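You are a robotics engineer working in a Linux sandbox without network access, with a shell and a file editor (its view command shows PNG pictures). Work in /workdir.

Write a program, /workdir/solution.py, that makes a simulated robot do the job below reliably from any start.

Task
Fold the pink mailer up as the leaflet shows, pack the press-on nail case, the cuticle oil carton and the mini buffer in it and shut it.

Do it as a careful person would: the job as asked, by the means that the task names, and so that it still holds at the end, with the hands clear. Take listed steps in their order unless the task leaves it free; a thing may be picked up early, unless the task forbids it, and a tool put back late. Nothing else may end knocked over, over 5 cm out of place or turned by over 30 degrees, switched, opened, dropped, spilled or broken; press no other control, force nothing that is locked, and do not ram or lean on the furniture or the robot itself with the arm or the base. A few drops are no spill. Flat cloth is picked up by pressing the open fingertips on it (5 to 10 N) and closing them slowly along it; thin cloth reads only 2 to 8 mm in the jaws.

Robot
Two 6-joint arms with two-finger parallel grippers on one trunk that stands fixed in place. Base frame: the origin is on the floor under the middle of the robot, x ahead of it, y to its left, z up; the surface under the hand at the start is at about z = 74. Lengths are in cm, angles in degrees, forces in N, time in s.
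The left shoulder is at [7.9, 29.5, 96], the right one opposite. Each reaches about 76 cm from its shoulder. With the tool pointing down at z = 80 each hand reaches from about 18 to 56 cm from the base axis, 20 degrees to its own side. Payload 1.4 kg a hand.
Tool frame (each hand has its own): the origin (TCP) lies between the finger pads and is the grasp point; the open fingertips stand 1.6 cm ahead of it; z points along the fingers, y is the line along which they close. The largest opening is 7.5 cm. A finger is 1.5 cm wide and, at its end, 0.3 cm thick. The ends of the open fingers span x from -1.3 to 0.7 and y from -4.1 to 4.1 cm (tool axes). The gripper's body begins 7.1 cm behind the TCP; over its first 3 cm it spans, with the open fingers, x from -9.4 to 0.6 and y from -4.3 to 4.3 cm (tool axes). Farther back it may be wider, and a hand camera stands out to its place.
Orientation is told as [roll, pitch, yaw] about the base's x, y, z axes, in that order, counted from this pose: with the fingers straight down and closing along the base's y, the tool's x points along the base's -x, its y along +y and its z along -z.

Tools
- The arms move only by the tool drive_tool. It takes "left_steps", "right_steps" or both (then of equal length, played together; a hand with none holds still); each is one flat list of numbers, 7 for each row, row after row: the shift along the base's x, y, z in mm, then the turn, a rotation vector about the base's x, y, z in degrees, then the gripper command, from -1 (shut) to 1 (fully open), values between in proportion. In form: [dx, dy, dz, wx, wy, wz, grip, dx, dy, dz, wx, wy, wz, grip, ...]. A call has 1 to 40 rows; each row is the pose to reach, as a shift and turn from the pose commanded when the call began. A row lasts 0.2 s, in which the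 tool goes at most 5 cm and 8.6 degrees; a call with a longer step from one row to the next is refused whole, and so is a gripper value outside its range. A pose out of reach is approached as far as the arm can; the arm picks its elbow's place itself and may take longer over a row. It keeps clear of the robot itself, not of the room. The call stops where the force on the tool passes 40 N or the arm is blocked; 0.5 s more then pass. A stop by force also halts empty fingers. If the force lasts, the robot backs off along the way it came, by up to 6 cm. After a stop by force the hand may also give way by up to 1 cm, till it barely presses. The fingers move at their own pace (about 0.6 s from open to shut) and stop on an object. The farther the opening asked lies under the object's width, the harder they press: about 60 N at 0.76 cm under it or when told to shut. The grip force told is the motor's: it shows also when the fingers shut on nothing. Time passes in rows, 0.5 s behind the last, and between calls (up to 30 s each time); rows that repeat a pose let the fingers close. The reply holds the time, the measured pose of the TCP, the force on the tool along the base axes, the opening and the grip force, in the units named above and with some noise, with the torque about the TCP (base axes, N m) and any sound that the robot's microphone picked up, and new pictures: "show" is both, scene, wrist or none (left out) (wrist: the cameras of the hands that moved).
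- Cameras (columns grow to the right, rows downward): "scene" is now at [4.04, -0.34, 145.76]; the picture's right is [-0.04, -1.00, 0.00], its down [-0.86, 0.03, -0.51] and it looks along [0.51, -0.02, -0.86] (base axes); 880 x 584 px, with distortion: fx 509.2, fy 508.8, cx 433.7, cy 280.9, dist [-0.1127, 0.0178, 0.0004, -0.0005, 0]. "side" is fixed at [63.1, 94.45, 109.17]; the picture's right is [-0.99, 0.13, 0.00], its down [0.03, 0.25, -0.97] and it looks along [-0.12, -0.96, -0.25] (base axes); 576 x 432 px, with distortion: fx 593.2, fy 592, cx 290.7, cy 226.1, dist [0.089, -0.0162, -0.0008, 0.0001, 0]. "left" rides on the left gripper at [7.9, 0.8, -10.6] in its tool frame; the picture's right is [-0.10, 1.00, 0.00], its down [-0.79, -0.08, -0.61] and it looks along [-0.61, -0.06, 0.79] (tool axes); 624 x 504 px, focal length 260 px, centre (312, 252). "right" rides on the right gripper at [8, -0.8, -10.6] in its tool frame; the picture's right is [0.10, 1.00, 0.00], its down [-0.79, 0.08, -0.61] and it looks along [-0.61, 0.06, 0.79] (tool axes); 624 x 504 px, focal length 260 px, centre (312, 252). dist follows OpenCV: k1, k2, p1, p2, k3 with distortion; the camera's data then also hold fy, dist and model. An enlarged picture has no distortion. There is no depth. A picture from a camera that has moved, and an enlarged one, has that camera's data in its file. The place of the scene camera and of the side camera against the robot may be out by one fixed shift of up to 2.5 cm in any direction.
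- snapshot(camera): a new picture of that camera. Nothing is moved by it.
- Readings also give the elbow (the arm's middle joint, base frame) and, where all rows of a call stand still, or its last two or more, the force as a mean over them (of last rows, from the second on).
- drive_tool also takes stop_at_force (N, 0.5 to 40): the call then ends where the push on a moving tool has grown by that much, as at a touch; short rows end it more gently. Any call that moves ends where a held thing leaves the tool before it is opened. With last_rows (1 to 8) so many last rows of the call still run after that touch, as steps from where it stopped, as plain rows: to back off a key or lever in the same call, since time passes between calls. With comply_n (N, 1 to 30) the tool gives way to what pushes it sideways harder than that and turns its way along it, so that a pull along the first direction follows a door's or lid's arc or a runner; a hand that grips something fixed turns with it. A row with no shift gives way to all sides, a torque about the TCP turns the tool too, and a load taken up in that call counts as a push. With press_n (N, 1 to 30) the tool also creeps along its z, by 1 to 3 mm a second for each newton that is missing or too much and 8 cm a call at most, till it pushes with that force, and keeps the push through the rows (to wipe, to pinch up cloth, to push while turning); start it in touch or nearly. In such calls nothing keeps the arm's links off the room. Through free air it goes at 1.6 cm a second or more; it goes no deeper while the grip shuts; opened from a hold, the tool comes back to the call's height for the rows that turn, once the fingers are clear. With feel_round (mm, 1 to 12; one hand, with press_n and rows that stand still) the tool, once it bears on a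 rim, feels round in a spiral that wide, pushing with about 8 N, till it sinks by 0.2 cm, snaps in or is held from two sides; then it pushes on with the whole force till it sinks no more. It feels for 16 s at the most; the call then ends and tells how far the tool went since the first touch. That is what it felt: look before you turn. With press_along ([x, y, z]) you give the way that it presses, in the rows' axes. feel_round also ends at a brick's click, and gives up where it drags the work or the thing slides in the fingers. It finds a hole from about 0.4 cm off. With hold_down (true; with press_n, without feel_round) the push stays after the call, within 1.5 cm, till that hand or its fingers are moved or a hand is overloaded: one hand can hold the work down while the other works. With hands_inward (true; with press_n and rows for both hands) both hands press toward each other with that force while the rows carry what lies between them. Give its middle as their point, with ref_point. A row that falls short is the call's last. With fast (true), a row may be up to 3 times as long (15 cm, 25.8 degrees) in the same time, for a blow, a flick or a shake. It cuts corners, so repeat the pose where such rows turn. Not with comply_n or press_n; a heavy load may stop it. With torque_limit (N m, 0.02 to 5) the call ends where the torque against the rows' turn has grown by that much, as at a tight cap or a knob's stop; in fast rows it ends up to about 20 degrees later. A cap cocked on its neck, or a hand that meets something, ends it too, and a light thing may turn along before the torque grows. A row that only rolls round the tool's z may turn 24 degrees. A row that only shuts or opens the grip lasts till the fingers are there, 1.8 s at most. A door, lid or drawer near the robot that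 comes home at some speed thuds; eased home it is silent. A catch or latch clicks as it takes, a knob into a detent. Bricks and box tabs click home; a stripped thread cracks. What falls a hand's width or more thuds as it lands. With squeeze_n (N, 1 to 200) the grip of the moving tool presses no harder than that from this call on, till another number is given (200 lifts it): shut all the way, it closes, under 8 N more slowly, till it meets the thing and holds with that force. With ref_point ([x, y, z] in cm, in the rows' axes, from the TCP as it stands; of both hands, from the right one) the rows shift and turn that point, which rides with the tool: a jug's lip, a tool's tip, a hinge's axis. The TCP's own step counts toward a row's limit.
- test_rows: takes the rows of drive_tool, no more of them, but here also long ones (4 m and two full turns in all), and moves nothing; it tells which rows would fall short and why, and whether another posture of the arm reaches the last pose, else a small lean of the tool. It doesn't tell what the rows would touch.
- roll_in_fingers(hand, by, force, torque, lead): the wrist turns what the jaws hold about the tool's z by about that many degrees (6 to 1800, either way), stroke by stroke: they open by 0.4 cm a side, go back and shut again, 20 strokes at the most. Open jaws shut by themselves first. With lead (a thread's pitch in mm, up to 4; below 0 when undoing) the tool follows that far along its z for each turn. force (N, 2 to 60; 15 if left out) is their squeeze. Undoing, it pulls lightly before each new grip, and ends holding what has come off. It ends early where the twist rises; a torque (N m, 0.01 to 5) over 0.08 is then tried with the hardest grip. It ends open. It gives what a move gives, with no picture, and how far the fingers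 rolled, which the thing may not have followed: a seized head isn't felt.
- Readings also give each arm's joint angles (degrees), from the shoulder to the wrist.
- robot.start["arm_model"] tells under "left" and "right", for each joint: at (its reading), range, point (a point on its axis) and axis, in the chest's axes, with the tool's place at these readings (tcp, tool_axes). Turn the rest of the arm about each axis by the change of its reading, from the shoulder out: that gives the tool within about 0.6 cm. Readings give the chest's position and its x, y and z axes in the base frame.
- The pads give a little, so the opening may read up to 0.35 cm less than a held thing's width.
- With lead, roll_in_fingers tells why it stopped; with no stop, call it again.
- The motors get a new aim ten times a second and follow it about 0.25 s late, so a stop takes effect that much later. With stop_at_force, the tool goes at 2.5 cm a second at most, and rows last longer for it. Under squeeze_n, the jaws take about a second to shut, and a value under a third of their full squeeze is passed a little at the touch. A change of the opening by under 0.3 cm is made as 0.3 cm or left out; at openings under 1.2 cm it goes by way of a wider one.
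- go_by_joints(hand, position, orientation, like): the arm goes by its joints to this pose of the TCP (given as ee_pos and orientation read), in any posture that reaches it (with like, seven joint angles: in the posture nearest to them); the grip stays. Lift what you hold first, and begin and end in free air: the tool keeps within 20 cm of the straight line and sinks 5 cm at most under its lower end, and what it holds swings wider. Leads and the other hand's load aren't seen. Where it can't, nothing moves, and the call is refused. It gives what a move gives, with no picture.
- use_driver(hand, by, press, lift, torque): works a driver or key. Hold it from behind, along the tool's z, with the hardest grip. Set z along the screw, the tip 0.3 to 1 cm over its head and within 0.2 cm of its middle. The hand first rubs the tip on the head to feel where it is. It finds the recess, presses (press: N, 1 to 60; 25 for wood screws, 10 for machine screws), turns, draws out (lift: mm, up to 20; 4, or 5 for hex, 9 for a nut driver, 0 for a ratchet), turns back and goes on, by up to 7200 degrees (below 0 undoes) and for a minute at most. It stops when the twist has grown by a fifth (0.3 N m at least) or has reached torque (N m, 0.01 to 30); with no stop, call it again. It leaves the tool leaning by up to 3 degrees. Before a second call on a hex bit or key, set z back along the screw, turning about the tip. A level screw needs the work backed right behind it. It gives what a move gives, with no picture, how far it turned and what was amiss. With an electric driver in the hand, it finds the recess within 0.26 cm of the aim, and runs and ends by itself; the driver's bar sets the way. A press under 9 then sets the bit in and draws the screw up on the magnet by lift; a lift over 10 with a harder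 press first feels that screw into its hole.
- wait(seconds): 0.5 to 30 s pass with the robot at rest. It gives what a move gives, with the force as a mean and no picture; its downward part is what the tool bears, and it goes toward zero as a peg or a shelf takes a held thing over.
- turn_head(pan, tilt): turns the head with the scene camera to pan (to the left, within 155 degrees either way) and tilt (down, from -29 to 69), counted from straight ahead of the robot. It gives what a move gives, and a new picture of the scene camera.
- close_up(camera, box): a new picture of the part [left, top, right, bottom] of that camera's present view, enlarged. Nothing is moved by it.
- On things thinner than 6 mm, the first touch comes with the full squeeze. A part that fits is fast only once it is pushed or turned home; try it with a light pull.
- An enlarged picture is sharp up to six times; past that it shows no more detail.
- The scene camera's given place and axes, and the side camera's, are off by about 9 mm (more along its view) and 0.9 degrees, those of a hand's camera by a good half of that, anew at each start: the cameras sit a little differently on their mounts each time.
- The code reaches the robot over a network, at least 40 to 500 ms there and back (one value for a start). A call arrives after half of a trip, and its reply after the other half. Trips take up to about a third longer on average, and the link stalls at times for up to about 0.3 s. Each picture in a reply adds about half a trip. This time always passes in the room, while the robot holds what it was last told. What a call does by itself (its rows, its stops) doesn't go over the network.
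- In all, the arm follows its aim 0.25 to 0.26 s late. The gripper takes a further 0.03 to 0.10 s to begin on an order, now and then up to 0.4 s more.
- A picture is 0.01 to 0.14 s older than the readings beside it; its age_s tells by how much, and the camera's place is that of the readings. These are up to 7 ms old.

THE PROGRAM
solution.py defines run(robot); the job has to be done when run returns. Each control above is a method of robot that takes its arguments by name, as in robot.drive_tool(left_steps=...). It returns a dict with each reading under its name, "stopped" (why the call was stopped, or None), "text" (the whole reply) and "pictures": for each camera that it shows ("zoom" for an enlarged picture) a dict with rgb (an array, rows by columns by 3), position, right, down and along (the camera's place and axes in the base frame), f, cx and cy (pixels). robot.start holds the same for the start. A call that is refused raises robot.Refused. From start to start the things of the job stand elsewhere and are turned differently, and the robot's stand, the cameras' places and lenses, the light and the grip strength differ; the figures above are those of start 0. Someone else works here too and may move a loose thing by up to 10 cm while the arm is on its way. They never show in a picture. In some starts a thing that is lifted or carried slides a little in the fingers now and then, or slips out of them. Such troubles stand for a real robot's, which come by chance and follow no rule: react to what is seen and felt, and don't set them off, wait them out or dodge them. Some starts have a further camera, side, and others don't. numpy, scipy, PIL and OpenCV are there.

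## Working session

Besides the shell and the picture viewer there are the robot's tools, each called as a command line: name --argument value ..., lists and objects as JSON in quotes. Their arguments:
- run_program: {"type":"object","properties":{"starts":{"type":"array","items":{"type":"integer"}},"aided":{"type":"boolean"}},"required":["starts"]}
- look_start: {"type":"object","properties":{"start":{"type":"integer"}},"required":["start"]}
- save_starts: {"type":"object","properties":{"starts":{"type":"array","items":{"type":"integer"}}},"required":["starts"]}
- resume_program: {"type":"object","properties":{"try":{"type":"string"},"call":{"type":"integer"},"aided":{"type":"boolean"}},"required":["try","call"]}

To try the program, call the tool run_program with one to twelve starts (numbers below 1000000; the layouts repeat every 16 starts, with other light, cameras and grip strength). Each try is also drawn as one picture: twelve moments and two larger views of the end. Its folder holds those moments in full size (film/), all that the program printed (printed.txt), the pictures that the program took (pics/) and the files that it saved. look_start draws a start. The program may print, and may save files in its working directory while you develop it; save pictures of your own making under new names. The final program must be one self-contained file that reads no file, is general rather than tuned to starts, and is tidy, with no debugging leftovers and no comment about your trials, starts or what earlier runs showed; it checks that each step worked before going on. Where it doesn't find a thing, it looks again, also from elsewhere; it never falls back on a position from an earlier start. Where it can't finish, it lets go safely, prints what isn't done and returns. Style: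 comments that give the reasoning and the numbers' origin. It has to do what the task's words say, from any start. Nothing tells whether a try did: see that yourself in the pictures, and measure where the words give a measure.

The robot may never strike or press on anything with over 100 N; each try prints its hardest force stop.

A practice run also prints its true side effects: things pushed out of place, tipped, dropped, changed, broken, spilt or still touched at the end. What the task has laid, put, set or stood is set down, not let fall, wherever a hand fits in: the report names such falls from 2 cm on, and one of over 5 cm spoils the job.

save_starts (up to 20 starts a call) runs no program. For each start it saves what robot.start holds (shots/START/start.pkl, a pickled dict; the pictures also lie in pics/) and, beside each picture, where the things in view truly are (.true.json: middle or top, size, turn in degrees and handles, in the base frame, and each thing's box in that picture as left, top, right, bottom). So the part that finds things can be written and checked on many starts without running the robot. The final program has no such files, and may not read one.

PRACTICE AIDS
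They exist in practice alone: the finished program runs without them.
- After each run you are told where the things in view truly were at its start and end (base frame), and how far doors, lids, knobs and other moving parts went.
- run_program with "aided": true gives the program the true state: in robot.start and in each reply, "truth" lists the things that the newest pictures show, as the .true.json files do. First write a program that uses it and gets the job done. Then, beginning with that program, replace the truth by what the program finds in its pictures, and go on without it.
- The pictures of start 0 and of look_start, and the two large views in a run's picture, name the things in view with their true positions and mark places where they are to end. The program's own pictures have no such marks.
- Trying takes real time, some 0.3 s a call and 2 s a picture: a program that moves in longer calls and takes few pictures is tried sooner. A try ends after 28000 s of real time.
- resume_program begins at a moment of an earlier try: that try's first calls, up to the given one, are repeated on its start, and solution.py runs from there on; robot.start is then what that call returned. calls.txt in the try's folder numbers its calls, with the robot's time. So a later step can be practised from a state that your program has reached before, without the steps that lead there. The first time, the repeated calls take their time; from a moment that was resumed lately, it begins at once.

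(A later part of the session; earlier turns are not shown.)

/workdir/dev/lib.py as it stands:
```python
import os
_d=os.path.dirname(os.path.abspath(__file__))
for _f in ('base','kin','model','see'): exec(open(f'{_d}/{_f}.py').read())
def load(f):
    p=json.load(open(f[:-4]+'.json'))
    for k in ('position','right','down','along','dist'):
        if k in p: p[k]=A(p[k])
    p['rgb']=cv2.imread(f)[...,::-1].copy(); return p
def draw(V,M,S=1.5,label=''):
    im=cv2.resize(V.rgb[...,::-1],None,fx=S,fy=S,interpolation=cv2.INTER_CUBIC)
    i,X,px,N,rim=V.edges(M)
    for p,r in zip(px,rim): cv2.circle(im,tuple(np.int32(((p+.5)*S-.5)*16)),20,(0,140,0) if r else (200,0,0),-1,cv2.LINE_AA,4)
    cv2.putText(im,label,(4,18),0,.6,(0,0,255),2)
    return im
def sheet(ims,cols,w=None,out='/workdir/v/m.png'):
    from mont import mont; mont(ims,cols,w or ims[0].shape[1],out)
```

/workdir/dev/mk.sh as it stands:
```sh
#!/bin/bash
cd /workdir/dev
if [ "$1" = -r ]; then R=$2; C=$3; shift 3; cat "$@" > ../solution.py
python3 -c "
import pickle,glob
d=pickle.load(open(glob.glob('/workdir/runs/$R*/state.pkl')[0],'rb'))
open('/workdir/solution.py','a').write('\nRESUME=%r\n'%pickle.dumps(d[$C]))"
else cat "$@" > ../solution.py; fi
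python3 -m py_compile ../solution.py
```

```bash
cd /workdir/src; cat j_fold.py; ./ov 124
```

```text
# ---------------------------------------------------------------- folding

class Folder(Bench):
    """Bending the creases. Each method ends by measuring what it has bent."""

    def bent(self, state, *names):
        """Expect the creases to spring back from the angles that they have in a state."""
        rests = {name: np.sign(state.angle[name]) * springs_back_to(abs(state.angle[name])) for name in names}
        self.mailer = self.mailer.but(**{name: max(rest, self.mailer.angle[name], key=abs) for name, rest in rests.items()})

    def flip(self, name, holds, force):
        plan = self.prepare([flip_up(name, force)], holds)
        rig, hand, out = self.rig, plan.hand, self.mailer.crease(name)[1]
        self.look(hand)
        rig.move(hand, plan.steps(self.mailer)[1:2])
        self.look(hand)
        steps = plan.steps(self.mailer)
        rig.settle(hand, steps[1], tries=1)
        rig.go(OTHER[hand], push=-20 * UP + brace(steps))
        with suppress(OutOfReach):
            rig.move(hand, steps[2:], stride=0.35)
        rig.move(hand, [Step(steps[-1].p + 4 * out), Step(steps[0].p + out + 2 * UP)])
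        rig.go(OTHER[hand], push=-20 * UP)
        self.bent(steps[-2].mailer, name)
        self.measure(hand, **{name: 10})

    def beside_edge(self, plan):
        """Stand a finger on the table, or at the height of a raised edge, just outside that edge."""
        steps = plan.steps(self.mailer)
        self.rig.move(plan.hand, [steps[0], Step(steps[1].p + 1.5 * UP)])
        self.rig.move(plan.hand, steps[1:2], stride=0.35)
        if steps[1].push.any():
            self.feel(plan.hand, TABLE, 0.6)
            self.rig.move(plan.hand, [Step(steps[1].p + 0.1 * UP)])
        return steps

    def slip_under(self, hand, steps):
        """A leaning finger that is pushed along the table digs in, so it goes a little above it."""
        self.rig.move(hand, [Step(steps[1].p + 1.3 * UP), Step(steps[2].p + 1.3 * UP), steps[2]], stride=0.7)
        self.rig.settle(hand, steps[2])

    def get_under(self, ways, holds):
        """One hand rocks the mailer back, the other puts a finger under a flat panel, and the first holds the base."""
        rig, plan = self.rig, self.plan(ways, holds)
        hand, other, start = plan.hand, plan.hold.hand, plan.steps(self.mailer)[2]
        rock = alone(self.space, self.mailer, rock_back(), other, body(hand, start.p, start.R, WIDE)[:2], plan.hold.steps(self.mailer)[0].R)
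        self.let_go()
        self.park(hand)
        self.approach(rock)
        self.look(other, back=5, lid=8)
        self.approach(plan)
        self.look(hand)
        steps, rocking = self.beside_edge(plan), rock.steps(self.mailer)
        rig.move(other, rocking[:1])
        rig.move(other, rocking[1:], stride=0.5)
        rig.settle(other, rocking[-1])
        self.slip_under(hand, steps)
        rig.move(other, rocking[1::-1], stride=0.7)
        self.hold(plan.hold, look=False)
        return plan, steps

    def sweep(self, name, ways, holds):
        if self.mailer.angle[name] > 5:
            plan = self.prepare(ways, holds)
            self.look(plan.hand, **{name: 5})
            steps = self.beside_edge(plan)
        else:
            plan, steps = self.get_under(ways, holds)
        rig, hand, holding = self.rig, plan.hand, plan.hold.steps(self.mailer)[-1].push
        rig.go(OTHER[hand], push=0.9 * holding + brace(steps))
        rig.move(hand, steps[2:3], stride=0.35, rest=2)
        reached = rig.follow(hand, steps[2:], finger=self.mailer.crease(name)[1])
        self.bent(reached, name)
        # Back the way it came, until the panel has stopped following.
        back = [Step(step.p, step.R) for step in steps[-2:1:-1] if self.mailer.angle[name] - 30 < step.mailer.angle[name] <= reached.angle[name]]
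        rig.move(hand, back)
        rig.go(hand, self.hands[hand].aim[0] + 3 * self.mailer.across(name)[0] + 2 * UP)
        rig.go(OTHER[hand], push=-17 * UP)
        # Near its end the front wall presses its ears backward against the side flaps.
        ears = dict.fromkeys(sorted(carried_by(name) - {name}), 11)
        self.mailer = self.mailer.but(**dict.fromkeys(ears, -15))
        self.measure(hand, **{name: 26}, **ears)

    def back_wall(self):
        plan = self.prepare(Z_FOLDS, [BY_BACK])
        rig, hand = self.rig, plan.hand
        self.look(hand, wingR=6)
        steps = self.grip(plan, 'wingR')
        rig.go(OTHER[hand], push=-21 * UP + brace(steps))
        reached = rig.follow(hand, steps, pace=1.6, most=6)
        self.bent(reached, 'back', 'lid')
        (Q, t), (held, at) = self.mailer.frame('wingR'), steps[-1].mailer.frame('wingR')
        p, R = t + Q @ held.T @ (steps[-1].p - at), Q @ held.T @ steps[-1].R
        back = [step._replace(push=ZERO) for step in steps[::-1] if self.mailer.angle['back'] < step.mailer.angle['back'] < reached.angle['back']]
        rig.move(hand, back + [Step(p, R)], stride=1.5)
        rig.go(hand, jaws=3.5)
        rig.go(hand, p - 6 * R[:, 2])
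        rig.go(OTHER[hand], push=-17 * UP)

    def swing(self, name, holds):
        plan = self.prepare([swing_in(name)], holds)
        rig, hand, wall = self.rig, plan.hand, PANELS[name][0]
        self.look(hand, **{name: 6, wall: 6})
        steps = plan.steps(self.mailer)
        rig.move(hand, steps[:2], stride=1.5)
        reached = rig.follow(hand, steps[1:], pace=1.8, most=2.5)
        self.bent(reached, name)
        back = [Step(step.p, step.R) for step in steps[-2:0:-1] if self.mailer.angle[name] - 35 < step.mailer.angle[name] <= reached.angle[name]]
        rig.move(hand, back, stride=1.5)
        p, R = self.hands[hand].aim
        rig.go(hand, p - 6 * R[:, 2], stride=1.5)
        self.measure(hand, **{name: 24})

    def tilt_for(self, plan, side):
        """The holding hand tilts the mailer by 8 degrees, so that the other can put its finger under the side flap."""
        (p, R), Q, pivot = self.hands[plan.hold.hand].aim, rot(-SIGN[side] * self.mailer.v, 8), self.mailer.at(-SIGN[side] * 9.82, 0)
        self.rig.go(plan.hold.hand, pivot + Q @ (p - pivot), Q @ R, push=-5 * UP, stride=1)
        self.slip_under(plan.hand, plan.steps(self.mailer))
        self.rig.go(plan.hold.hand, p, R, push=-10 * UP, stride=0.7)

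    def side_wall(self, side, holds):
        plan = self.prepare([roll_over(side)], holds)
        rig, hand, (outer, _, inner) = self.rig, self.hands[plan.hand], wall_creases(side)
        ears, inward, by_ear = ('fear' + side, 'bear' + side), -SIGN[side] * self.mailer.u, plan.hold.way is AT_EAR
        # An ear that is left outside could not be put right once the tabs are in.
        self.measure(hand.name, **dict.fromkeys(ears, 20))
        if min(self.mailer.angle[ear] for ear in ears) < 60:
            raise Failed('an ear is not turned in')
        steps = plan.steps(self.mailer)
        rig.move(hand.name, steps[:2], stride=1.2)
        if self.mailer.angle[outer] < 10:
            self.tilt_for(plan, side)
        half = max(len(steps) - 5, 2)
        if half > 2:
            if by_ear and self.mailer.angle[ears[1]] < 95:
                # The flap would jam under an ear that stands out over it, unless that ear's end is lifted.
                self.lean_back(77)
            self.mailer = self.mailer.but(**{name: angle for name, angle in rig.follow(hand.name, steps[2:half + 1], 2, finger=inward).angle.items()
                                             if name in wall_creases(side)})
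            if by_ear:
                self.lean_back(89)
            # The wrist has turned far, and its error with it.
            self.measure(hand.name, **{outer: 24, inner: 24})
            if self.mailer.angle[outer] < 60:
                raise Failed('the outer wall did not rise')
        rig.follow(hand.name, steps[half:-1], 2, 3, inward)
        rig.move(hand.name, steps[-1:], stride=0.4)
        rig.settle(hand.name, steps[-1])
        rig.go(hand.name, jaws=0, rest=3)
        if hand.opening > 2 * CARD:
            self.mailer = self.mailer.but(**dict.fromkeys(wall_creases(side), 90))
        # Under the full squeeze the inner wall can't slide down into its slots.
        rig.go(hand.name, *hand.pose, squeeze_n=10, rest=2)
        rig.go(hand.name, push=-14 * UP, stride=1)
        p, R = hand.pose
        rig.go(hand.name, p, R, stride=1)
        rig.go(hand.name, jaws=2.8, squeeze_n=200, rest=2)
        rig.go(hand.name, p - 7 * R[:, 2])

    def press_tabs(self, side, force):
        plan = self.prepare([press_top(side, force)], [])
        self.look(plan.hand)
        steps = plan.steps(self.mailer)
        self.rig.move(plan.hand, steps[1:2])
        self.rig.settle(plan.hand, steps[1], within=0.12)
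        self.touch_down(plan.hand, Step(), steps[2]._replace(p=self.hands[plan.hand].aim[0] - UP))
        self.rig.move(plan.hand, steps[1::-1])

    def twist(self, way, name, rest):
        """Bend a flap of the lid by pinching it and turning the wrist."""
        plan = self.prepare([way], [AT_FRONT])
        rig, hand = self.rig, plan.hand
        self.look(hand, **{'lid': 8, name: 8})
        steps = self.grip(plan, name)
        self.mailer = self.mailer.but(**{name: rest})
        for step in steps[1:]:
            rig.move(hand, [step], stride=1.2)
        rig.go(hand, jaws=4.5, rest=2)
        rig.go(hand, steps[-1].p - 6 * steps[-1].R[:, 2])
        self.measure(hand, **{'lid': 8, 'wingR': 8, 'wingL': 8, name: 15})

    def hem(self, way, name, holds):
        """Get the jaws astride a fold of the lid."""
        plan = self.prepare([way], holds)
        rig, hand = self.rig, plan.hand
        self.look(hand, **{'lid': 6, name: 6})
        steps = plan.steps(self.mailer)
        rig.move(hand, steps[:2])
        rig.settle(hand, steps[1])
        rig.follow(hand, steps[1:5], pace=1.5, most=3)
        return plan, steps

    def refold_wing(self, name):
        plan, steps = self.hem(refold(name), name, [AT_FRONT])
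        self.rig.go(plan.hand, jaws=0, rest=3)
        if self.hands[plan.hand].opening < CARD:
            raise Failed('the wing did not lie down')
        self.mailer = steps[-1].mailer
        self.rig.move(plan.hand, steps[-2:-1], stride=0.8, rest=2)
        self.rig.move(plan.hand, steps[-1:])
        self.measure(plan.hand, **{'lid': 8, name: 10})

    def take_lid(self, holds):
        """Take the lid by its fold with the tuck flap. Gives the hand, and the steps that shut the lid from that grip."""
        plan, steps = self.hem(tuck_in(), 'tuck', holds)
        hand, rest = self.hands[plan.hand], self.mailer.angle['lid']
        self.rig.move(hand.name, steps[5:7], stride=1)
        self.mailer = steps[6].mailer
        # The hand on the lid holds the mailer now, and needs the room where the other one is.
        self.let_go()
        self.park(OTHER[hand.name])
        self.measure(hand.name, lid=6)
        p, R = hand.pose
        depth = (self.mailer.crease('tuck')[0] - p - TIP * R[:, 2]) @ self.mailer.across('lid')[0]
        if depth < 2:
            raise Failed('the jaws did not get far enough over the fold')
        return hand, list(tuck_in(depth).steps(self.mailer.but(lid=rest), plan.way.turn[plan.i], plan.way.spot[plan.i]))[7:]

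    def shut(self, holds, force):
        rig, (hand, steps) = self.rig, self.take_lid(holds)
        for step in steps[:3]:
            rig.move(hand.name, [step], stride=1.2)
        self.mailer = self.mailer.but(lid=10)
        if hand.pose[0][2] > steps[2].p[2] + 1.2:
            raise Jammed('a wing has caught on its side wall')
        for step in steps[3:]:
            rig.move(hand.name, [step], stride=0.8)
        self.mailer = self.mailer.but(lid=45)
        if hand.pose[0][2] > steps[-1].p[2] + 1.8:
            raise Failed('the lid did not go down')
        rig.go(hand.name, push=-force * UP, stride=0.6, rest=3)
        self.mailer = self.mailer.but(lid=90, tuck=90)
        p, R = hand.pose
        rig.move(hand.name, [Step(p, R), Step(p + 11 * UP)], stride=0.7)


start0: find@0 wings@3 wings@38 wings@84 wings@107 back@135 front@180 front@226 ![left hand stopped: stopped in row 4 (left hand): held thing ] ear@279 ear@326 ear@364 ear@400 side@417 ![left hand stopped: stopped in row 2 (left hand): held thing ] ![mailer does not look as it should.] ![mailer does not look as it should.] ![mailer does not look as it should.] side@477 ![right hand does not see mailer where it was.] ![mailer does not look as it should.] ![mailer does not look as it should.] ![mailer does not look as it should.] side@492 ![right hand does not see mailer where it was.] ![mailer does not look as it should.] ![mailer does not look as it should.] ![mailer does not look as it should.] side@507 ![right hand does not see mailer where it was.] ![mailer does not look as it should.] ![mailer does not look as it should.] ![mailer does not look as it should.] ![mailer does not look as it should.] ![mailer does not look as it should.] ![mailer does not look as it should.]
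start1: find@0 wings@3 ![left hand fell short: arm would meet robot's body.] wings@49 ![hands have no room.] wings@113 wings@148 back@206 front@253 ![right hand stopped: stopped in row 1 (right hand): force on ] front@287 front@320 ear@363 ear@400 ear@417 ear@446 side@485 side@538 side@552 side@566 ![left hand does not see mailer where it was.] side@588 ![left hand does not see mailer where it was.] side@599 ![left hand does not see mailer where it was.] side@610 ![left hand does not see mailer where it was.]
start2: find@0 wings@3 wings@64 back@114 front@147 front@183 front@210 ear@228 ear@265 ear@282 ear@309 side@348 side@399 side@436 side@473 ![outer wall did not rise.]
start3: find@0 wings@3 wings@71 back@137 ![left hand fell short: arm would meet other arm.] front@197 front@230 ![left hand stopped: stopped in row 5 (left hand): held thing ] ear@272 ear@312 ear@328 ear@342 ear@367 side@417 side@471 side@510 side@548 ![left hand stopped: stopped in row 6 (left hand): held thing ] ear@587 ![hands have no room.]
start4: find@0 wings@3 wings@57 back@104 front@148 ![left hand does not see mailer where it was.] front@199 front@232 ear@262 ear@298 ear@315 ear@344 ![hands have no room.] ear@361 ![hands have no room.] ear@363 ![hands have no room.] ear@365 ![hands have no room.]
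start5: find@0 wings@3 wings@56 wings@75 back@124 front@167 front@199 ear@238 ![jaws did not get over card.] ear@254 ear@290 ear@308 ![right hand does not see mailer where it was.] ear@341 ear@367 side@384 side@446 side@458 side@519 side@531 case@543 carton@572 buffer@603 sq@630 sq@645 sq@680 tuck@700 lid@736 lid@769 ![mailer does not look as it should.] ![mailer does not look as it should.] ![mailer does not look as it should.] ![mailer does not look as it should.] lid@787 ![lid did not go down.] ![mailer does not look as it should.] ![mailer does not look as it should.] ![mailer does not look as it should.] lid@825 ![right hand does not see mailer where it was.]
start6: find@0 wings@3 wings@67 back@117 ![left hand fell short: arm would meet other arm.] front@172 front@215 ear@243 ear@280 ear@297 ear@323 side@376 side@439 side@475 side@512
start7: find@0 wings@3 ![hands have no room.] wings@75 wings@121 wings@165 back@194 front@240 front@273 front@314 ear@333 ear@370 ear@387 ear@425 ![hands have no room.] ear@441 ![hands have no room.] ear@443 ![hands have no room.] ear@445 ![hands have no room.]
start8: find@0 wings@3 wings@66 back@113 front@159 ![left hand found no free way.] front@161 ![left hand found no free way.] front@163 ![left hand found no free way.] front@165
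start9: find@0 wings@3 wings@60 back@110 front@154 front@188 ear@227 ear@278 ear@295 ear@325 ![hands have no room.] ear@342 ![hands have no room.] ear@344 ![hands have no room.] ear@346 ![hands have no room.]
start10: find@0 wings@3 wings@58 back@108 ![hands have no room.] back@136 front@179 ![left hand found no free way.] front@181 ![left hand found no free way.] front@183 front@224
start11: find@0 wings@3 ![hands have no room.] wings@94 ![right hand found no free way.] wings@148 ![right hand found no free way.] wings@162 ![right hand found no free way.]
```

```bash
cd /workdir/src; cat l_job.py; cat z_debug.py; cat lib.py; cat mk.sh
```

```text
# ---------------------------------------------------------------- the job

# The arms are short and their wrists turn little, so each stage has its own best place and turn for the base (x, y, yaw).
FOR_WING = {'R': (36, -12, -135), 'L': (32, -11, -88)}
FOR_WALLS, FOR_SIDES, FOR_PACKING, FOR_LID = (38, -12, -135), (41, -11, -84), (37, -9, -90), (39, -7, -162)
FOR_REFOLD = {'wingR': (33, -13, -128), 'wingL': (36, -16, -88)}
UPRIGHT_WING, TURNED_EAR = 80, 74
TRIES = 7
EARS = ('fearR', 'bearR', 'fearL', 'bearL')
HOLDS = {'L': [AT_EAR], 'R': [AT_SIDE]}


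def wing_sweeps(name, rest):
    """A finger that fits under a low wing may lack the reach to fold it right over. Then it first raises it for a better one."""
    return [sweep_over(name, 168, 10.6, rest)] + [sweep_over(name, 85, 10.6, rest, 1.3)] * (rest < 35)


def wing_works(mailer, side):
    name, holds = 'wing' + side, [ON_LID[side]]
    rest = mailer.angle[name]
    return ([({}, [flip_up(name, 12)], holds)] * (rest < 7)
            + [({name: angle}, wing_sweeps(name, angle), holds) for angle in {max(rest, 14), max(rest, 40)}])


def side_works(side):
    ears = dict.fromkeys(EARS, 90)
    return [(ears, [roll_over(side)], HOLDS[side]), ({**ears, **dict.fromkeys(wall_creases(side), 90)}, [press_top(side, 14)], [])]


def side_doubts(side):
    return {'outer' + side: 24, 'inner' + side: 24, 'back': 10, 'front': 4}


def front_works(rest):
    """While the wall is lifted, the base has to be held near it or it tilts. Then that hand makes way for the wall."""
    angles = {'back': 78, 'lid': -55, 'front': rest}
    return ([(angles, [sweep_over('front', 100, 19, rest)], [BY_FRONT])] * (rest < 30) + [(angles, [rock_back()], [])] * (rest < 5)
            + [({**angles, 'front': max(rest, 45)}, [sweep_over('front', FRONT_BEND, 19, 45)], [ON_BASE])])


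class Job(Packer):
    """The steps of the leaflet. The wings are bent first, because they are the only handles that the flat blank has."""

    def __init__(self, robot):
        super().__init__(robot)
        self.clicks, self.presses = dict.fromkeys(SIGN, 0), dict.fromkeys(SIGN, 0)
        self.flips, self.shuts, self.jammed = dict.fromkeys(SIGN, 0), 0, False

    def raise_wing(self):
        """The blank is hard to turn before it has a handle, so the wing that has more room as it lies comes first."""
        def task(side):
            return (*FOR_WING[side][:2], FOR_WING[side][2] if handles(self.mailer) else self.mailer.yaw), wing_works(self.mailer, side)

        def merit(side):
            return best_stand(self.space, self.mailer, *task(side))[0] + 0.1 * (side == 'L') + self.mailer.angle['wing' + side]
        sides = [side for side in SIGN if self.mailer.angle['wing' + side] <= UPRIGHT_WING]
        side = sides[0] if len(sides) == 1 else max(sides, key=merit)
        name = 'wing' + side
        self.stand(*task(side))
        for _ in range(2):
            if self.mailer.angle[name] < 7:
                self.flips[side] += 1
                self.flip(name, [ON_LID[side]], (9, 11, 13, 15)[self.flips[side] % 4])
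        if self.mailer.angle[name] >= 7:
            self.sweep(name, wing_sweeps(name, self.mailer.angle[name]), [ON_LID[side]])

    def raise_back(self):
        self.stand(FOR_WALLS, [({}, Z_FOLDS, [BY_BACK])] + front_works(0))
        self.back_wall()
        self.survey(back=15, lid=15)

    def raise_front(self):
        self.stand(FOR_WALLS, front_works(self.mailer.angle['front']))
        self.sweep('front', *front_works(self.mailer.angle['front'])[0][1:])

    def turn_ear(self, name):
        """The place is chosen for the ears that are still to come too, which saves sliding."""
        later = [ear for ear in EARS if self.mailer.angle[ear] <= TURNED_EAR]
        self.stand(FOR_SIDES, [(dict.fromkeys(later[:k], 90), [swing_in(ear)], [AT_FRONT]) for k, ear in enumerate(later)] + side_works('L')[:1])
        self.swing(name, [AT_FRONT])

    def close_side(self, side):
        clicks = self.rig.clicks
        try:
            if self.mailer.stands(side):
                self.presses[side] += 1
                self.press_tabs(side, 9 + 5 * self.presses[side])
            else:
                self.stand(FOR_SIDES, side_works(side), 0.9)
                # Once the walls are locked, an ear that stands out over the flap can't give way to it.
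                for ear in EARS[:2] if side == 'R' and self.mailer.angle['outerR'] < 20 else ():
                    if self.mailer.angle[ear] < 82:
                        self.swing(ear, HOLDS[side])
                self.side_wall(side, HOLDS[side])
        finally:
            self.clicks[side] += self.rig.clicks - clicks
        self.survey(**side_doubts(side))
        if self.clicks[side] > 1:
            self.mailer = self.mailer.but(**dict.fromkeys(wall_creases(side), 90)).settled()

    def square_wing(self, name):
        """A wing that leans inward is in the tuck flap's way, and one that leans outward catches on the side wall."""
        if self.mailer.angle[name] > 90:
            self.stand(self.mailer.pose, [({}, [EASE_WING[name]], [AT_FRONT])])
            self.twist(EASE_WING[name], name, 90)
        else:
            self.stand(FOR_REFOLD[name], [({}, [refold(name)], [AT_FRONT])])
            self.refold_wing(name)

    def lid_work(self):
        # On an upright lid the hand pushes straight down, and the mailer needs no holding.
        return {'tuck': max(self.mailer.angle['tuck'], 65)}, [tuck_in()], [AT_FRONT] * (self.mailer.angle['lid'] < -20)

    def bend_tuck(self):
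        self.stand(FOR_LID, [({}, [BEND_TUCK], [AT_FRONT]), self.lid_work()])
        self.twist(BEND_TUCK, 'tuck', 65)

    def close_lid(self):
        if self.jammed:
            self.square_wing(min(EASE_WING, key=self.mailer.angle.get))
        self.stand(FOR_LID, [self.lid_work()])
        self.shuts += 1
        try:
            self.shut(self.lid_work()[2], min(17 + 4 * self.shuts, 28))
        except Failed as trouble:
            self.mailer = self.mailer.but(tuck=min(self.mailer.angle['tuck'], 98))
            self.jammed = isinstance(trouble, Jammed)
            raise
        self.survey(lid=25, tuck=10)

    def stages(self):
        """Lists of steps. A step is a name, whether it is done, the work, and the creases in doubt if that breaks off."""
        def bent(name, least):
            return lambda: self.mailer.angle[name] > least

        def side_wall(side):
            # Each of its two tabs clicks as it goes home.
            return ('roll the side walls in', lambda: self.mailer.stands(side) and max(self.clicks[side], self.presses[side]) > 1,
                    partial(self.close_side, side), side_doubts(side))
        yield [('find the mailer', lambda: self.mailer is not None, self.survey, {})]
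        yield [('bend the wings', lambda some=some: some(self.mailer.angle['wing' + side] > UPRIGHT_WING for side in SIGN),
                self.raise_wing, {'wingR': 26, 'wingL': 26}) for some in (any, all)]
        yield [('raise the back wall', bent('back', 52), self.raise_back, {'back': 20, 'lid': 20, 'wingR': 10})]
        yield [('raise the front wall', bent('front', 70), self.raise_front, {'front': 26, 'fearR': 11, 'fearL': 11})]
        yield [('turn the ears in', bent(ear, TURNED_EAR), partial(self.turn_ear, ear), {'back': 10, ear: 24}) for ear in EARS] + [side_wall('L')]
        yield [side_wall('R')]
        yield [('pack the ' + name, lambda name=name: name in self.packed, partial(self.pack, name), {}) for name in GOODS]
        yield [('put the tray back', lambda: self.tray_home is None or norm(self.space.things[TRAY].centre - self.tray_home) < 2.5,
                lambda: self.drag_tray(self.tray_home), {})]
        for name in EASE_WING:
            yield [('set the wings square', lambda name=name: 82 < self.mailer.angle[name] < 96, partial(self.square_wing, name), {'lid': 10, name: 10})]
        yield [('bend the tuck flap', bent('tuck', 45), self.bend_tuck, {'lid': 22, 'tuck': 25})]
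        yield [('shut the lid', bent('lid', 83), self.close_lid, {'lid': 30, 'tuck': 20})]

    def recover(self, creases):
        for _ in range(3):
            try:
                self.back_off()
                self.space.things = {name: thing for name, thing in self.space.things.items() if name == TRAY}
                self.survey(**creases)
                return
            except Failed as trouble:
                print(f'While getting clear: {trouble}.')

    def attempt(self, text, work, creases):
        """After any trouble, get clear and look at everything again."""
        try:
            work()
        except Failed as trouble:
            print(f'Trying to {text}: {trouble}.')
            self.recover(creases)

    def finish(self, stage):
        """Work at the first step that is not done, for a later look may show that an earlier one has failed."""
        tries = [0] * len(stage)
        while True:
            k = next((k for k, (_, done, *_) in enumerate(stage) if not done()), None)
            if k is None or tries[k] == TRIES:
                return [] if k is None else stage[k:]
            tries[k] += 1
            self.attempt(stage[k][0], *stage[k][2:])

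    def do(self):
        stages = list(self.stages())
        for k, stage in enumerate(stages):
            left = self.finish(stage)
            if left:
                self.recover({})
                print('Not done: ' + ', '.join(dict.fromkeys(text for text, *_ in sum(stages[k + 1:], left))) + '.')
                return
        print('The mailer is folded, packed and shut.')


def run(robot):
    Job(robot).do()
import pickle, time, zlib, base64, traceback, builtins
np.set_printoptions(precision=1, suppress=True, linewidth=200)
RESUME=None; STOP_AT=None; MAX_TIME=9000; K0=None; WATCH=None
SHORT={'fw':'front','bw':'back','lfe':'fearL','rfe':'fearR','lbe':'bearL','rbe':'bearR','low':'outerL','row':'outerR','lwt':'topL','rwt':'topR','liw':'innerL','riw':'innerR','l':'lid','llw':'wingL','rlw':'wingR','tf':'tuck'}
LOG=open('log.txt','w',buffering=1)
def print(*a): builtins.print(' '.join(' '.join(map(str,a)).split()).replace('[ ','[').replace('. ',' ').replace('.]',']').replace(' ]',']'),file=LOG)
class Spy:
    def __init__(s,robot):
        s._r=robot; s.n=0; s.T={}; s.start=robot.start; s.Refused=robot.Refused; s.take(robot.start); s.t=0
    def take(s,r):
        for t in r.get('truth',[]): s.T[t['name']]=t
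        s.t=r.get('t',0) or s.__dict__.get('t',0)
    def __getattr__(s,k):
        f=getattr(s._r,k)
        def call(**kw):
            s.n+=1; r=f(**kw); s.take(r)
            ex=' / '.join(l for l in r['text'].split('\n') if not l.startswith(('t:','left_','right_','chest','head pan','left joints allow','right joints allow','picture','truth','stops so far')) and l.strip())
            if ex and k=='drive_tool': print(' >>',s.n,ex[:150])
            return r
        return call
def holds_table():
    return {**{k:v for k,v in globals().items() if isinstance(v,Way)},**{k+n:w for k,v in globals().items() if isinstance(v,dict) and k.isupper() for n,w in v.items() if isinstance(w,Way)}}
def enc(o):
    if isinstance(o,Way): return ('#way',[k for k,v in holds_table().items() if v is o][0])
    if type(o).__name__ in ('Hand','Space','Table','Map','Thing','Mailer','Plan'): return ('#obj',type(o).__name__,enc(o.__dict__))
    if isinstance(o,dict): return {k:enc(v) for k,v in o.items()}
    if isinstance(o,np.ndarray) and o.size>9999: return ('#zero',o.shape) if o.ndim==3 else o.round(1).clip(-30,30)
    return o
def dec(o):
    if isinstance(o,dict): return {k:dec(v) for k,v in o.items()}
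    if isinstance(o,tuple) and o and isinstance(o[0],str):
        if o[0]=='#way': return holds_table()[o[1]]
        if o[0]=='#zero': return np.zeros(o[1],np.uint8)
        if o[0]=='#obj': c=globals()[o[1]]; x=c.__new__(c); x.__dict__.update(dec(o[2])); return x.but() if o[1]=='Mailer' else x
    return o
class Quit(Exception): pass
class J(Job):
    def __init__(s,robot):
        st=pickle.loads(zlib.decompress(base64.b64decode(RESUME))) if RESUME and robot.start.get('t',1)>0 else None
        if st: robot.start.update({h+k:v for h in HANDS for k,v in (('_ee_pos',(30,0,90)),('_orientation',(0,0,0)),('_opening',0),('_ft_force',(0,0,0))) if h+k not in robot.start})
        if st: robot.start['pictures']={h:dict(rgb=np.full((99,99,3),128,np.uint8),position=vec(50,0,130),along=-UP,right=vec(0,-1,0),down=vec(-1,0,0),f=50,cx=50,cy=50) for h in HANDS}
        s.spy=Spy(robot); super().__init__(s.spy); s.marks={}; s.old={}; s.t0=time.time(); s.k=0; s.k0=0
        if st:
            s.spy.n=st['n']; s.spy.T={**st['T'],**s.spy.T}; s.k0=K0 or st['k']; d=dec(st['job'])
            for h in HANDS:
                H=s.hands[h]; H.__dict__.update(d['hands'][h].__dict__)
                if len(H.causes)!=6*len(H.fixes): H.fixes=H.fixes[:0]; H.readings=ik(h,*H.raw)[0]
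            s.space.__dict__.update(d['space'].__dict__); s.__dict__.update({k:v for k,v in d.items() if k not in ('hands','space')})
            if s.mailer: s.old=dict(s.mailer.angle)
        f0=s.rig.follow
        def follow(name,steps,*a,**kw):
            n=s.spy.n; M=f0(name,steps,*a,**kw); k=[k for k in PANELS if abs(steps[0].mailer.angle[k]-steps[-1].mailer.angle[k])>1]
            if s.spy.T: s.rig.picture(name)
            print(f' {n}-{s.spy.n} follow',*[f'{c} {M.angle[c]:.0f}/{s.true().angle[c]:.0f}' for c in k],s.hands[name].force@M.R,s.changes()); return M
        s.rig.follow=follow; m0=s.rig.move; TR=open('trace.txt','w',buffering=1)
        def move(name,steps,*a,**kw):
            try: m0(name,steps,*a,**kw)
            finally:
                h,M=s.hands[name],s.mailer; ex=''
                if WATCH and WATCH(s,name): s.rig.picture(name); ex=s.changes()
                if M: builtins.print(' '.join(f"{s.spy.n} {name[0]} tip{M.local(h.pose[0]+TIP*h.pose[1][:,2])} lag{(h.aim[0]-h.pose[0])@M.R} {(rotvec(h.aim[1]@h.pose[1].T)@M.R).round()} push{(h.push@M.R).round()} F{(h.force@M.R).round()} o{h.opening} {ex}".split()).replace('[ ','[').replace('. ',' ').replace('.]',']').replace(' ]',']'),file=TR)
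        s.rig.move=move
    def true(s):
        T=s.spy.T
        if not T: return s.mailer
        m=T['pink mailer']
        return Mailer(m['centre'],m['yaw'],**{SHORT[''.join(w[0] for w in n.split()[2:])]:t['now'] for n,t in T.items() if 'now' in t and n.startswith('pink mailer')})
    def changes(s):
        M=s.true(); now={**M.angle,'x':M.centre[0]*3,'y':M.centre[1]*3,'yaw':M.yaw}; d={k:v for k,v in now.items() if abs(v-s.old.get(k,0))>2}; s.old.update(d); t=s.spy.T and s.spy.T['pink mailer']['tilt']
        return '{'+' '.join([f'{k}={v/3:.1f}' if k in 'xy' else f'{k}={v:.0f}' for k,v in d.items()]+[f'TILT {t}']*bool(t))+'}' if d or t else ''
    def errors(s,creases=()):
        T,M=s.true(),s.mailer; e=M.centre-T.centre
        return ' '.join([f'{k}~{M.angle[k]:.0f}/{T.angle[k]:.0f}' for k in PANELS if k in creases or abs(M.angle[k]-T.angle[k])>6]+[f'd{e[:2]}{wrap(M.yaw-T.yaw):.0f}',s.changes()])
    def draw(s,view,M,tag=''):
        im=view.rgb[...,::-1].copy(); im[view.blind>0]=im[view.blind>0]*.7
        i,X,px,N,rim,*_=view.edges(M)
        for p,r in zip(px,rim): cv2.circle(im,tuple(np.int32(p*16)),20,(0,140,0) if r else (200,0,0),-1,cv2.LINE_AA,4)
        for t in s.space.things.values():
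            if (unit(t.corners()-view.camera['position'])@view.camera['along']).min()>.3:
                for p in project(view.camera,t.corners()): cv2.circle(im,tuple(np.int32(p*16)),30,(0,0,255),-1,cv2.LINE_AA,4)
        cv2.imwrite(f'fit{s.spy.n:04d}{tag}.jpg',im)
    def keep(s,view,tag):
        pickle.dump(dict(cam={k:v for k,v in view.given.items() if k!='rgb'},jpg=cv2.imencode('.jpg',view.rgb[...,::-1],[1,97])[1],blind=np.packbits(view.blind>0),pivot=view.pivot,turn=view.turn,shift=view.shift,
            M=enc(s.mailer),T=s.spy.T,wood=s.wood),open(f'view{s.spy.n:04d}{tag}.pkl','wb')); s.views[tag[0]=='h']=view; return view
    views={}
    def hand_view(s,name,*a): return s.keep(super().hand_view(name,*a),name[0])
    def head_view(s,*a,**k): return s.keep(super().head_view(*a,**k),'h')
    def seen(s,f,name,creases):
        h=s.hands[name]; a=h.pose[0]
        try: return getattr(super(),f)(name,**creases)
        finally:
            s.draw(s.views[0],s.mailer)
            if f=='measure': s.draw(s.views[1],s.mailer,'h')
            print(f' {s.spy.n} {f} {name[0]} by{norm(h.pose[0]-a):.1f} {h.pose[0]-h.raw[0]}{rotvec(h.pose[1]@h.raw[1].T).round()}',s.errors(creases))
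    def look(s,name,**creases): return s.seen('look',name,creases)
    def measure(s,name,**creases): s.seen('measure',name,creases)
    def take_stock(s,**creases):
        super().take_stock(**creases); s.draw(s.views[1],s.mailer,'h'); print(f' {s.spy.n} stock',s.errors(creases))
    def tell(s,t):
        T=s.spy.T; n=t.name
        return f"{n.split()[-1]}{s.mailer.local(t.centre)}{wrap(t.yaw-s.mailer.yaw,180):.0f}"+(f" true{s.true().local(T[n]['centre']-t.size*UP/2)}{wrap(T[n]['yaw']-s.true().yaw,180):.0f} t{T[n]['tilt']}" if n in T else '')
    def find_goods(s):
        super().find_goods(); s.draw(s.views[1],s.mailer,'h'); print(f' {s.spy.n} goods',*map(s.tell,s.space.things.values()))
    def look_in(s,name):
        try: t=super().look_in(name); print(f' {s.spy.n} look_in',s.tell(t),name in s.packed); return t
        finally: s.draw(s.views[0],s.mailer)
    def in_hand(s,name,thing,*a):
        r=super().in_hand(name,thing,*a); print(f' {s.spy.n} in_hand',(r.centre-thing.centre)@thing.R); return r
    def look_at(s,name,thing,radius):
        h=s.hands[name]; a=h.shift; r=super().look_at(name,thing,radius); print(f' {s.spy.n} look_at {r} by{norm(h.shift-a):.1f} {h.shift}{rotvec(h.turn).round()}'); return r
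    def feel(s,name,level,most):
        e=super().feel(name,level,most); print(f' {s.spy.n} feel {e:.2f}'); return e
    def grip(s,plan,name):
        r=super().grip(plan,name); print(f' {s.spy.n} grip {name} {s.hands[plan.hand].opening}'); return r
    def plan(s,ways,holds):
        plan=super().plan(ways,holds); M=s.mailer
        def say(pl):
            R=M.R.T@pl.steps(M)[-1].R; return f'{pl.hand[0]} {pl.way.spot[pl.i]} z{R[:,2]} x{R[:,0]}'
        print(f'{s.spy.n} PLAN {plan.way.steps.__qualname__.split(".")[0]} {plan.room:.1f}',say(plan),'| '+say(plan.hold) if plan.hold else ''); return plan
    def finish(s,stage):
        s.k+=1
        if s.k<s.k0: return []
        if STOP_AT and STOP_AT in stage[0][0]: s.mark(stage[0][0]); raise Quit
        return super().finish(stage)
    def attempt(s,text,work,creases):
        s.mark(text)
        if time.time()-s.t0>MAX_TIME: raise Quit
        super().attempt(text,work,creases)
    def mark(s,tag):
        job={k:v for k,v in s.__dict__.items() if k not in ('spy','rig','marks','old','t0','k','k0')}
        s.marks[s.spy.n]=base64.b64encode(zlib.compress(pickle.dumps(dict(n=s.spy.n,T=s.spy.T,k=s.k,job=enc(job)))))
        pickle.dump(s.marks,open('state.pkl','wb')); print(f'== {s.spy.n} {tag} ({time.time()-s.t0:.0f}s, t={s.spy.t:.0f})'); s.last=tag
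def run(robot):
    j=J(robot)
    try: j.do()
    except Quit: pass
    except Exception: print('CRASH',traceback.format_exc()[-700:])
    builtins.print(open('log.txt').read().splitlines()[-1][-300:])
import glob as _g, json, os, sys, time, pickle
for _f in sorted(_g.glob('/workdir/src/[a-p]_*.py')): exec(compile(open(_f).read(), _f, 'exec'))
np.set_printoptions(precision=2, suppress=True, linewidth=200)
def load(f):
    p=json.load(open(f[:-4]+'.json'))
    for k in ('position','right','down','along','dist'):
        if k in p: p[k]=vec(p[k])
    p['rgb']=cv2.imread(f)[...,::-1].copy(); return p
def sheet(ims,cols,w=None,out='/workdir/v/m.png'):
    sys.path.append('/workdir/dev'); from mont import mont; mont(ims,cols,w or ims[0].shape[1],out)
def why(S,M,way,top=3,hands=HANDS):
    steps=list(way.steps(M,way.turn,way.spot))
    for h in hands:
        rows=[]
        for i in range(len(way.turn)):
            c={}
            for k,st in enumerate(steps):
                X,r,m=body(h,st.p[i],st.R[i],st.jaws); q=ik(h,st.p[i],st.R[i])[0]; lim=np.minimum(q-RANGES[:,0],RANGES[:,1]-q)
                d={('J%d'%(lim.argmin()+1) if lim.min()<=m+1e-6 else 'reach'):((m-3)/5,'')}
                off=np.maximum(CHEST[0]-X,X-CHEST[1])
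                G={'chest':norm(np.maximum(off,0))+np.minimum(off.max(-1),0),'table':X[:,2]-TABLE+way.allowance('table')}
                G.update({'thing%d'%n:t.gap(X) for n,t in enumerate([S.table,*S.things.values()])})
                G.update({n:(st.mailer.gap(n,X)+way.allowance(n)-r)*WORTH+r for n in PANELS if st.mailer.outline(n)[:,2].max()>TABLE+.5})
                for n,g in G.items(): b=(g-r).argmin(); d[n]=((g-r)[b],str(BALLS[b,:3].round()).replace('. ',' ') if b<len(BALLS) else 'arm')
                for n,(v,b) in d.items():
                    if n not in c or v<c[n][0]: c[n]=(v,k,b)
            w=sorted(c.items(),key=lambda e:e[1][0])[:3]; rows.append((w[0][1][0],i,w))
        for v,i,w in sorted(rows,key=lambda e:-e[0])[:top]:
            R=M.R.T@steps[1].R[i]; print('  ',h[0],i,'z',R[:,2].round(1),'x',R[:,0].round(1),way.spot[i],*[f'{n} {a:.1f}@{k}{b}' for n,(a,k,b) in w])
def top(p,z=74):
    X,Y=np.meshgrid(np.arange(105,10,-1/2),np.arange(62,-72,-1/2),indexing='ij')
    m=project(p,np.stack([X,Y,0*X+z],-1).reshape(-1,3)).reshape(*X.shape,2)
    return lambda im:cv2.remap(im,np.float32(m),None,1)
def shot(s,cam='scene',run=102): return load(sorted(_g.glob(f'/workdir/runs/{run}_start{s}/pics/*{cam}.png'))[-1])
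def truth(s): return {t['name']:t for t in json.load(open(f'/workdir/shots/{s}/pics/000_scene.true.json'))['things']}
SET=(0,1,2,3,4,5,6,7,8,11,12,14)
def headview(p):
    v=View(p); cv2.fillPoly(v.blind,[np.int32(project(p,vec([(18,y,85.4) for y in range(-45,46,5)]+[(0,45,85.4),(0,-45,85.4)])))],1); return v
def survey(s):
    v=headview(shot(s)); w=v.wood=wood_colour(v); M,q=find(v,w,Mailer((45,-5),0),40); M,f=fit(v,M,turn=.6,shift=1.5,place=9,yaw=9)
    tray,qt=find(v,w,Thing(TRAY,vec(55,5,TABLE),0),40,90); return v,M,tray,Table(v,w,M,tray),(q,f,qt)

def state(run,n):
    import zlib,base64
    src=open('/workdir/src/z_debug.py').read(); exec(src[src.index('def holds_table'):src.index('class Quit')],globals())
    st=pickle.loads(zlib.decompress(base64.b64decode(pickle.load(open(f'/workdir/runs/{run}/state.pkl','rb'))[n])))
    j=Job.__new__(Job); j.__dict__.update(dec(st['job'])); return j
def view(run,n):
    src=open('/workdir/src/z_debug.py').read(); exec(src[src.index('SHORT='):src.index('LOG=')]+src[src.index('def holds_table'):src.index('class Quit')],globals())
    f=n if isinstance(n,str) else _g.glob(f'/workdir/runs/{run}/view{n:04d}*.pkl')[0]
    d=pickle.load(open(f,'rb')); v=View({**d['cam'],'rgb':cv2.imdecode(d['jpg'],1)[...,::-1].copy()},d['pivot']); v.turn,v.shift,v.wood=d['turn'],d['shift'],d['wood']
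    v.blind=np.float32(np.unpackbits(d['blind'])[:v.pink.size].reshape(v.pink.shape)); v.M=dec(d['M']); v.truth=T=d['T']
    if T: m=T['pink mailer']; v.T=Mailer(m['centre'],m['yaw'],**{SHORT[''.join(w[0] for w in n.split()[2:])]:t['now'] for n,t in T.items() if 'now' in t and n.startswith('pink mailer')})
    return v
def draw(v,M):
    im=v.rgb[...,::-1].copy(); im[v.blind>0]=im[v.blind>0]*.7; i,X,px,N,rim,*_=v.edges(M)
    for p,r in zip(px,rim): cv2.circle(im,tuple(np.int32(p*16)),20,(0,140,0) if r else (200,0,0),-1,cv2.LINE_AA,4)
    return im
def tabim(v,tab):
    im=np.uint8(np.dstack([tab.map.of(v,v.rgb[...,k]) for k in (2,1,0)])); im[tab.free<0,2]=255; im[tab.inside<0]//=2; return im[::-1,::-1][20:215].copy()
_state=state
def state(run,n):
    j=_state(run,n); j.space.__dict__.setdefault('bias',{h:np.zeros(6) for h in HANDS}); return j
#!/bin/bash
# mk.sh            final program;   mk.sh [-r RUN CALL] -d 'python settings' [extra files]   debug build
cd /workdir/src
R=; if [ "$1" = -r ]; then R=$2; C=$3; shift 3; fi
cat [a-p]_*.py > ../solution.py
if [ "$1" = -d ]; then cat z_debug.py >> ../solution.py; echo "$2" >> ../solution.py; shift 2; [ -n "$1" ] && cat "$@" >> ../solution.py; fi
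[ -n "$R" ] && python3 -c "
import pickle,glob
d=pickle.load(open(glob.glob('/workdir/runs/$R/state.pkl')[0],'rb'))
open('/workdir/solution.py','a').write('\nRESUME=%r\n'%d[$C])"
python3 -m py_compile ../solution.py
```

```bash
cd /workdir/src; ./lg 124_start2 348 440; echo; W=190 ./tt 124_start2 360 398
```

```text
348 measure l 0.9 back~56/48 bearL~94/94 {back=48 bearL=94}
== 348 roll the side walls in 1446s
348 PLAN roll_over 1.7 l| r
353 look r 0.3 front~85/77 bearR~87/88 {front=77}
355 grip bearR 0.2
359 measure l 1.1 fearL~90/87 bearL~96/94 {back=85 bearR=90}
363-376 follow outerL 84/91 topL 38/34 innerL 38/10 [-3.1 -0.5 5.6] {bearR=98 fearL=93 bearL=99 outerL=91 topL=34 innerL=10 x=37.5 y=-13.4 yaw=-76}
379 measure l 2.4 back~91/85 bearR~91/98 bearL~96/102 outerL~90/91 topL~22/34 innerL~22/10 d[0.9 1.4]-7 {bearL=102}
379-384 follow outerL 90/89 topL 75/52 innerL 75/99 [0.9 1.2 8.5] {fearL=89 bearL=92 outerL=89 topL=52 innerL=99}
399 stock front~78/77 back~68/65 bearL~96/90 outerL~53/54 topL~55/36 innerL~55/73 {back=65 bearR=88 outerL=54 topL=36 innerL=73}
== 399 roll the side walls in 1674s
399 PLAN roll_over 1.3 l| r
401 look r 0.1 bearR~88/88 topL~55/36 innerL~55/73 
404 grip bearR 0.2
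408 measure l 0.7 fearL~89/87 bearL~94/90 topL~54/36 innerL~54/71 {back=89 bearR=92}
410-417 follow outerL 84/79 [-12.2 -3.3 14.6] {front=81 back=81 fearL=132 bearL=140 outerL=79 topL=33 innerL=76 x=38.8}
420 measure l 0.7 fearL~89/153 outerL~88/87 topL~52/32 innerL~52/76 {front=91 back=89 fearL=153 bearL=94 outerL=87 TILT 2}
420-423 follow outerL 88/91 topL 54/8 innerL 54/100 [2.3 0.8 14.3] {bearR=90 bearL=111 outerL=91 topL=8 innerL=100 TILT 2}
436 stock front~78/77 back~68/65 fearR~85/92 outerL~50/52 topL~42/11 innerL~43/71 {front=77 back=65 fearL=87 bearL=94 outerL=52 topL=11 innerL=71 x=37
== 436 roll the side walls in 1863s
436 PLAN roll_over 1.3 l| r
438 look r 0.1 fearR~86/92 bearR~88/88 topL~42/11 innerL~42/71 

360 l [-24.8 0.1 0.6] lag[0.2 0.4 0.2] F[1 -0 3] o0.0
361 r [9.9 1.8 2.4] lag[-0.2 0.8 0.2] p[0 0 -5] F[-1 1 6] o0.2
362 l [-22.1 0.6 1] lag[0 -0 -0.1] p[0 0 1] F[-2 -1 4] o0.0
363 r [9.4 1.7 2.3] lag[-0.1 0.8 0.2] p[0 0 -10] F[2 -8 16] o0.2
364 l [-21.6 0.3 2.3] lag[0.5 0.2 0.3] p[1 0 1] F[-4 -1 -4] o0.0
365 l [-20.7 0.1 3.7] lag[0.4 0.2 0.1] p[3 0 1] F[-6 -2 -5] o0.0
366 l [-18.6 0.6 5.9] lag[-0.7 -0.3 -0.6] p[5 1 1] F[-4 -1 -4] o0.0
367 l [-16.3 -0.1 7.6] lag[-0.9 -0.2 -0.3] p[4 0 -1] F[-3 -1 -5] o0.0
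368 l [-14.5 -0.7 9.2] lag[-0.6 -0.2 0] p[3 0 -1] F[-6 -4 0] o0.0
369 l [-13 -1.3 9.8] lag[0.4 0.1 -0.1] p[0 -0 1] F[-8 -5 -0] o0.0
370 l [-11.5 -1.4 9.7] lag[0.4 0 0.2] p[1 -0 -1] F[-7 -4 -0] o0.0
371 l [-9.8 -1.6 10] lag[-0.2 0.1 -0.1] p[2 -1 -1] F[-8 -5 -1] o0.99
372 l [-10.2 -1.8 9.1] lag[0.2 0 -0.1] p[0 -0 -1] F[-1 2 4] o5.44
373 l [-10.7 -2.1 8.6] lag[0.6 0.1 0.1] p[0 -0 -2] F[-1 1 6] o7.24
374 l [-10.7 -2.1 8.6] lag[0.5 0.2 0.1] p[1 -0 -3] F[-3 -0 5] o7.24
375 l [-10.5 -2.1 8.5] lag[0.4 0.2 0.1] p[2 -0 -3] F[-3 -1 6] o7.21
377 r [9.5 2 2.3] lag[-0.2 0.6 0.2] p[0 0 -10] F[0 -9 15] o0.2
380 l [-10.7 -0.9 7.1] lag[1.2 -1 -0.3] p[-0 0 -4] F[-12 -3 5] o7.48
381 l [-9.1 -1 6.3] lag[0.1 -0.9 -0.8] p[1 -1 -4] F[-9 -3 5] o6.66
382 l [-8.1 -1.2 4.1] lag[-0.6 -0.7 0.1] p[-0 -1 -6] F[-0 2 5] o5.37
383 l [-8.5 -1.5 2.8] lag[-0.3 -0.4 0.3] p[-1 -1 -7] F[1 1 8] o3.4
385 l [-8.7 -1.3 2.3] lag[-0.7 -0.6 -0.7] F[6 1 8] o2.75
386 l [-8.7 -1.4 2.3] lag[-1.4 -1.1 -1.3] F[6 3 7] o2.69
387 l [-8.9 -1.6 1.9] lag[-1.8 -1.3 -1.4] F[3 1 6] o2.65
388 l [-9.6 -1.8 1.7] lag[-1.1 -1.1 -1.3] F[1 1 6] o0.85
389 l [-9.4 -1.5 1.9] lag[-0.2 -0.3 -0.1] F[-1 -2 -4] o0.85
390 l [-9.5 -1.5 1.7] lag[-0 -0.3 0] p[0 0 -14] F[1 0 9] o0.85
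391 l [-9.4 -1.5 1.8] lag[-0.1 -0.1 -0.1] F[0 -0 0] o0.85
392 l [-9.1 -1.2 1.9] lag[-0.5 -0.3 -0.2] F[1 0 -1] o2.75
393 l [-9.7 -3.2 8] lag[0 -0.2 0.4] F[-1 0 -3] o2.75
394 r [9.7 1.8 1.9] lag[-0.2 0.3 0.3] F[1 -2 1] o3.03
395 r [9.6 -1.1 7.3] lag[-0.2 -0.1 -0.1] F[1 5 -1] o3.03
396 l [-56.4 7.2 37.5] lag[-0.3 0.2 -0] F[1 1 -2] o7.51
397 r [32.7 -4.2 37.4] lag[0.3 0.1 -0] F[-2 1 -4] o7.51
```

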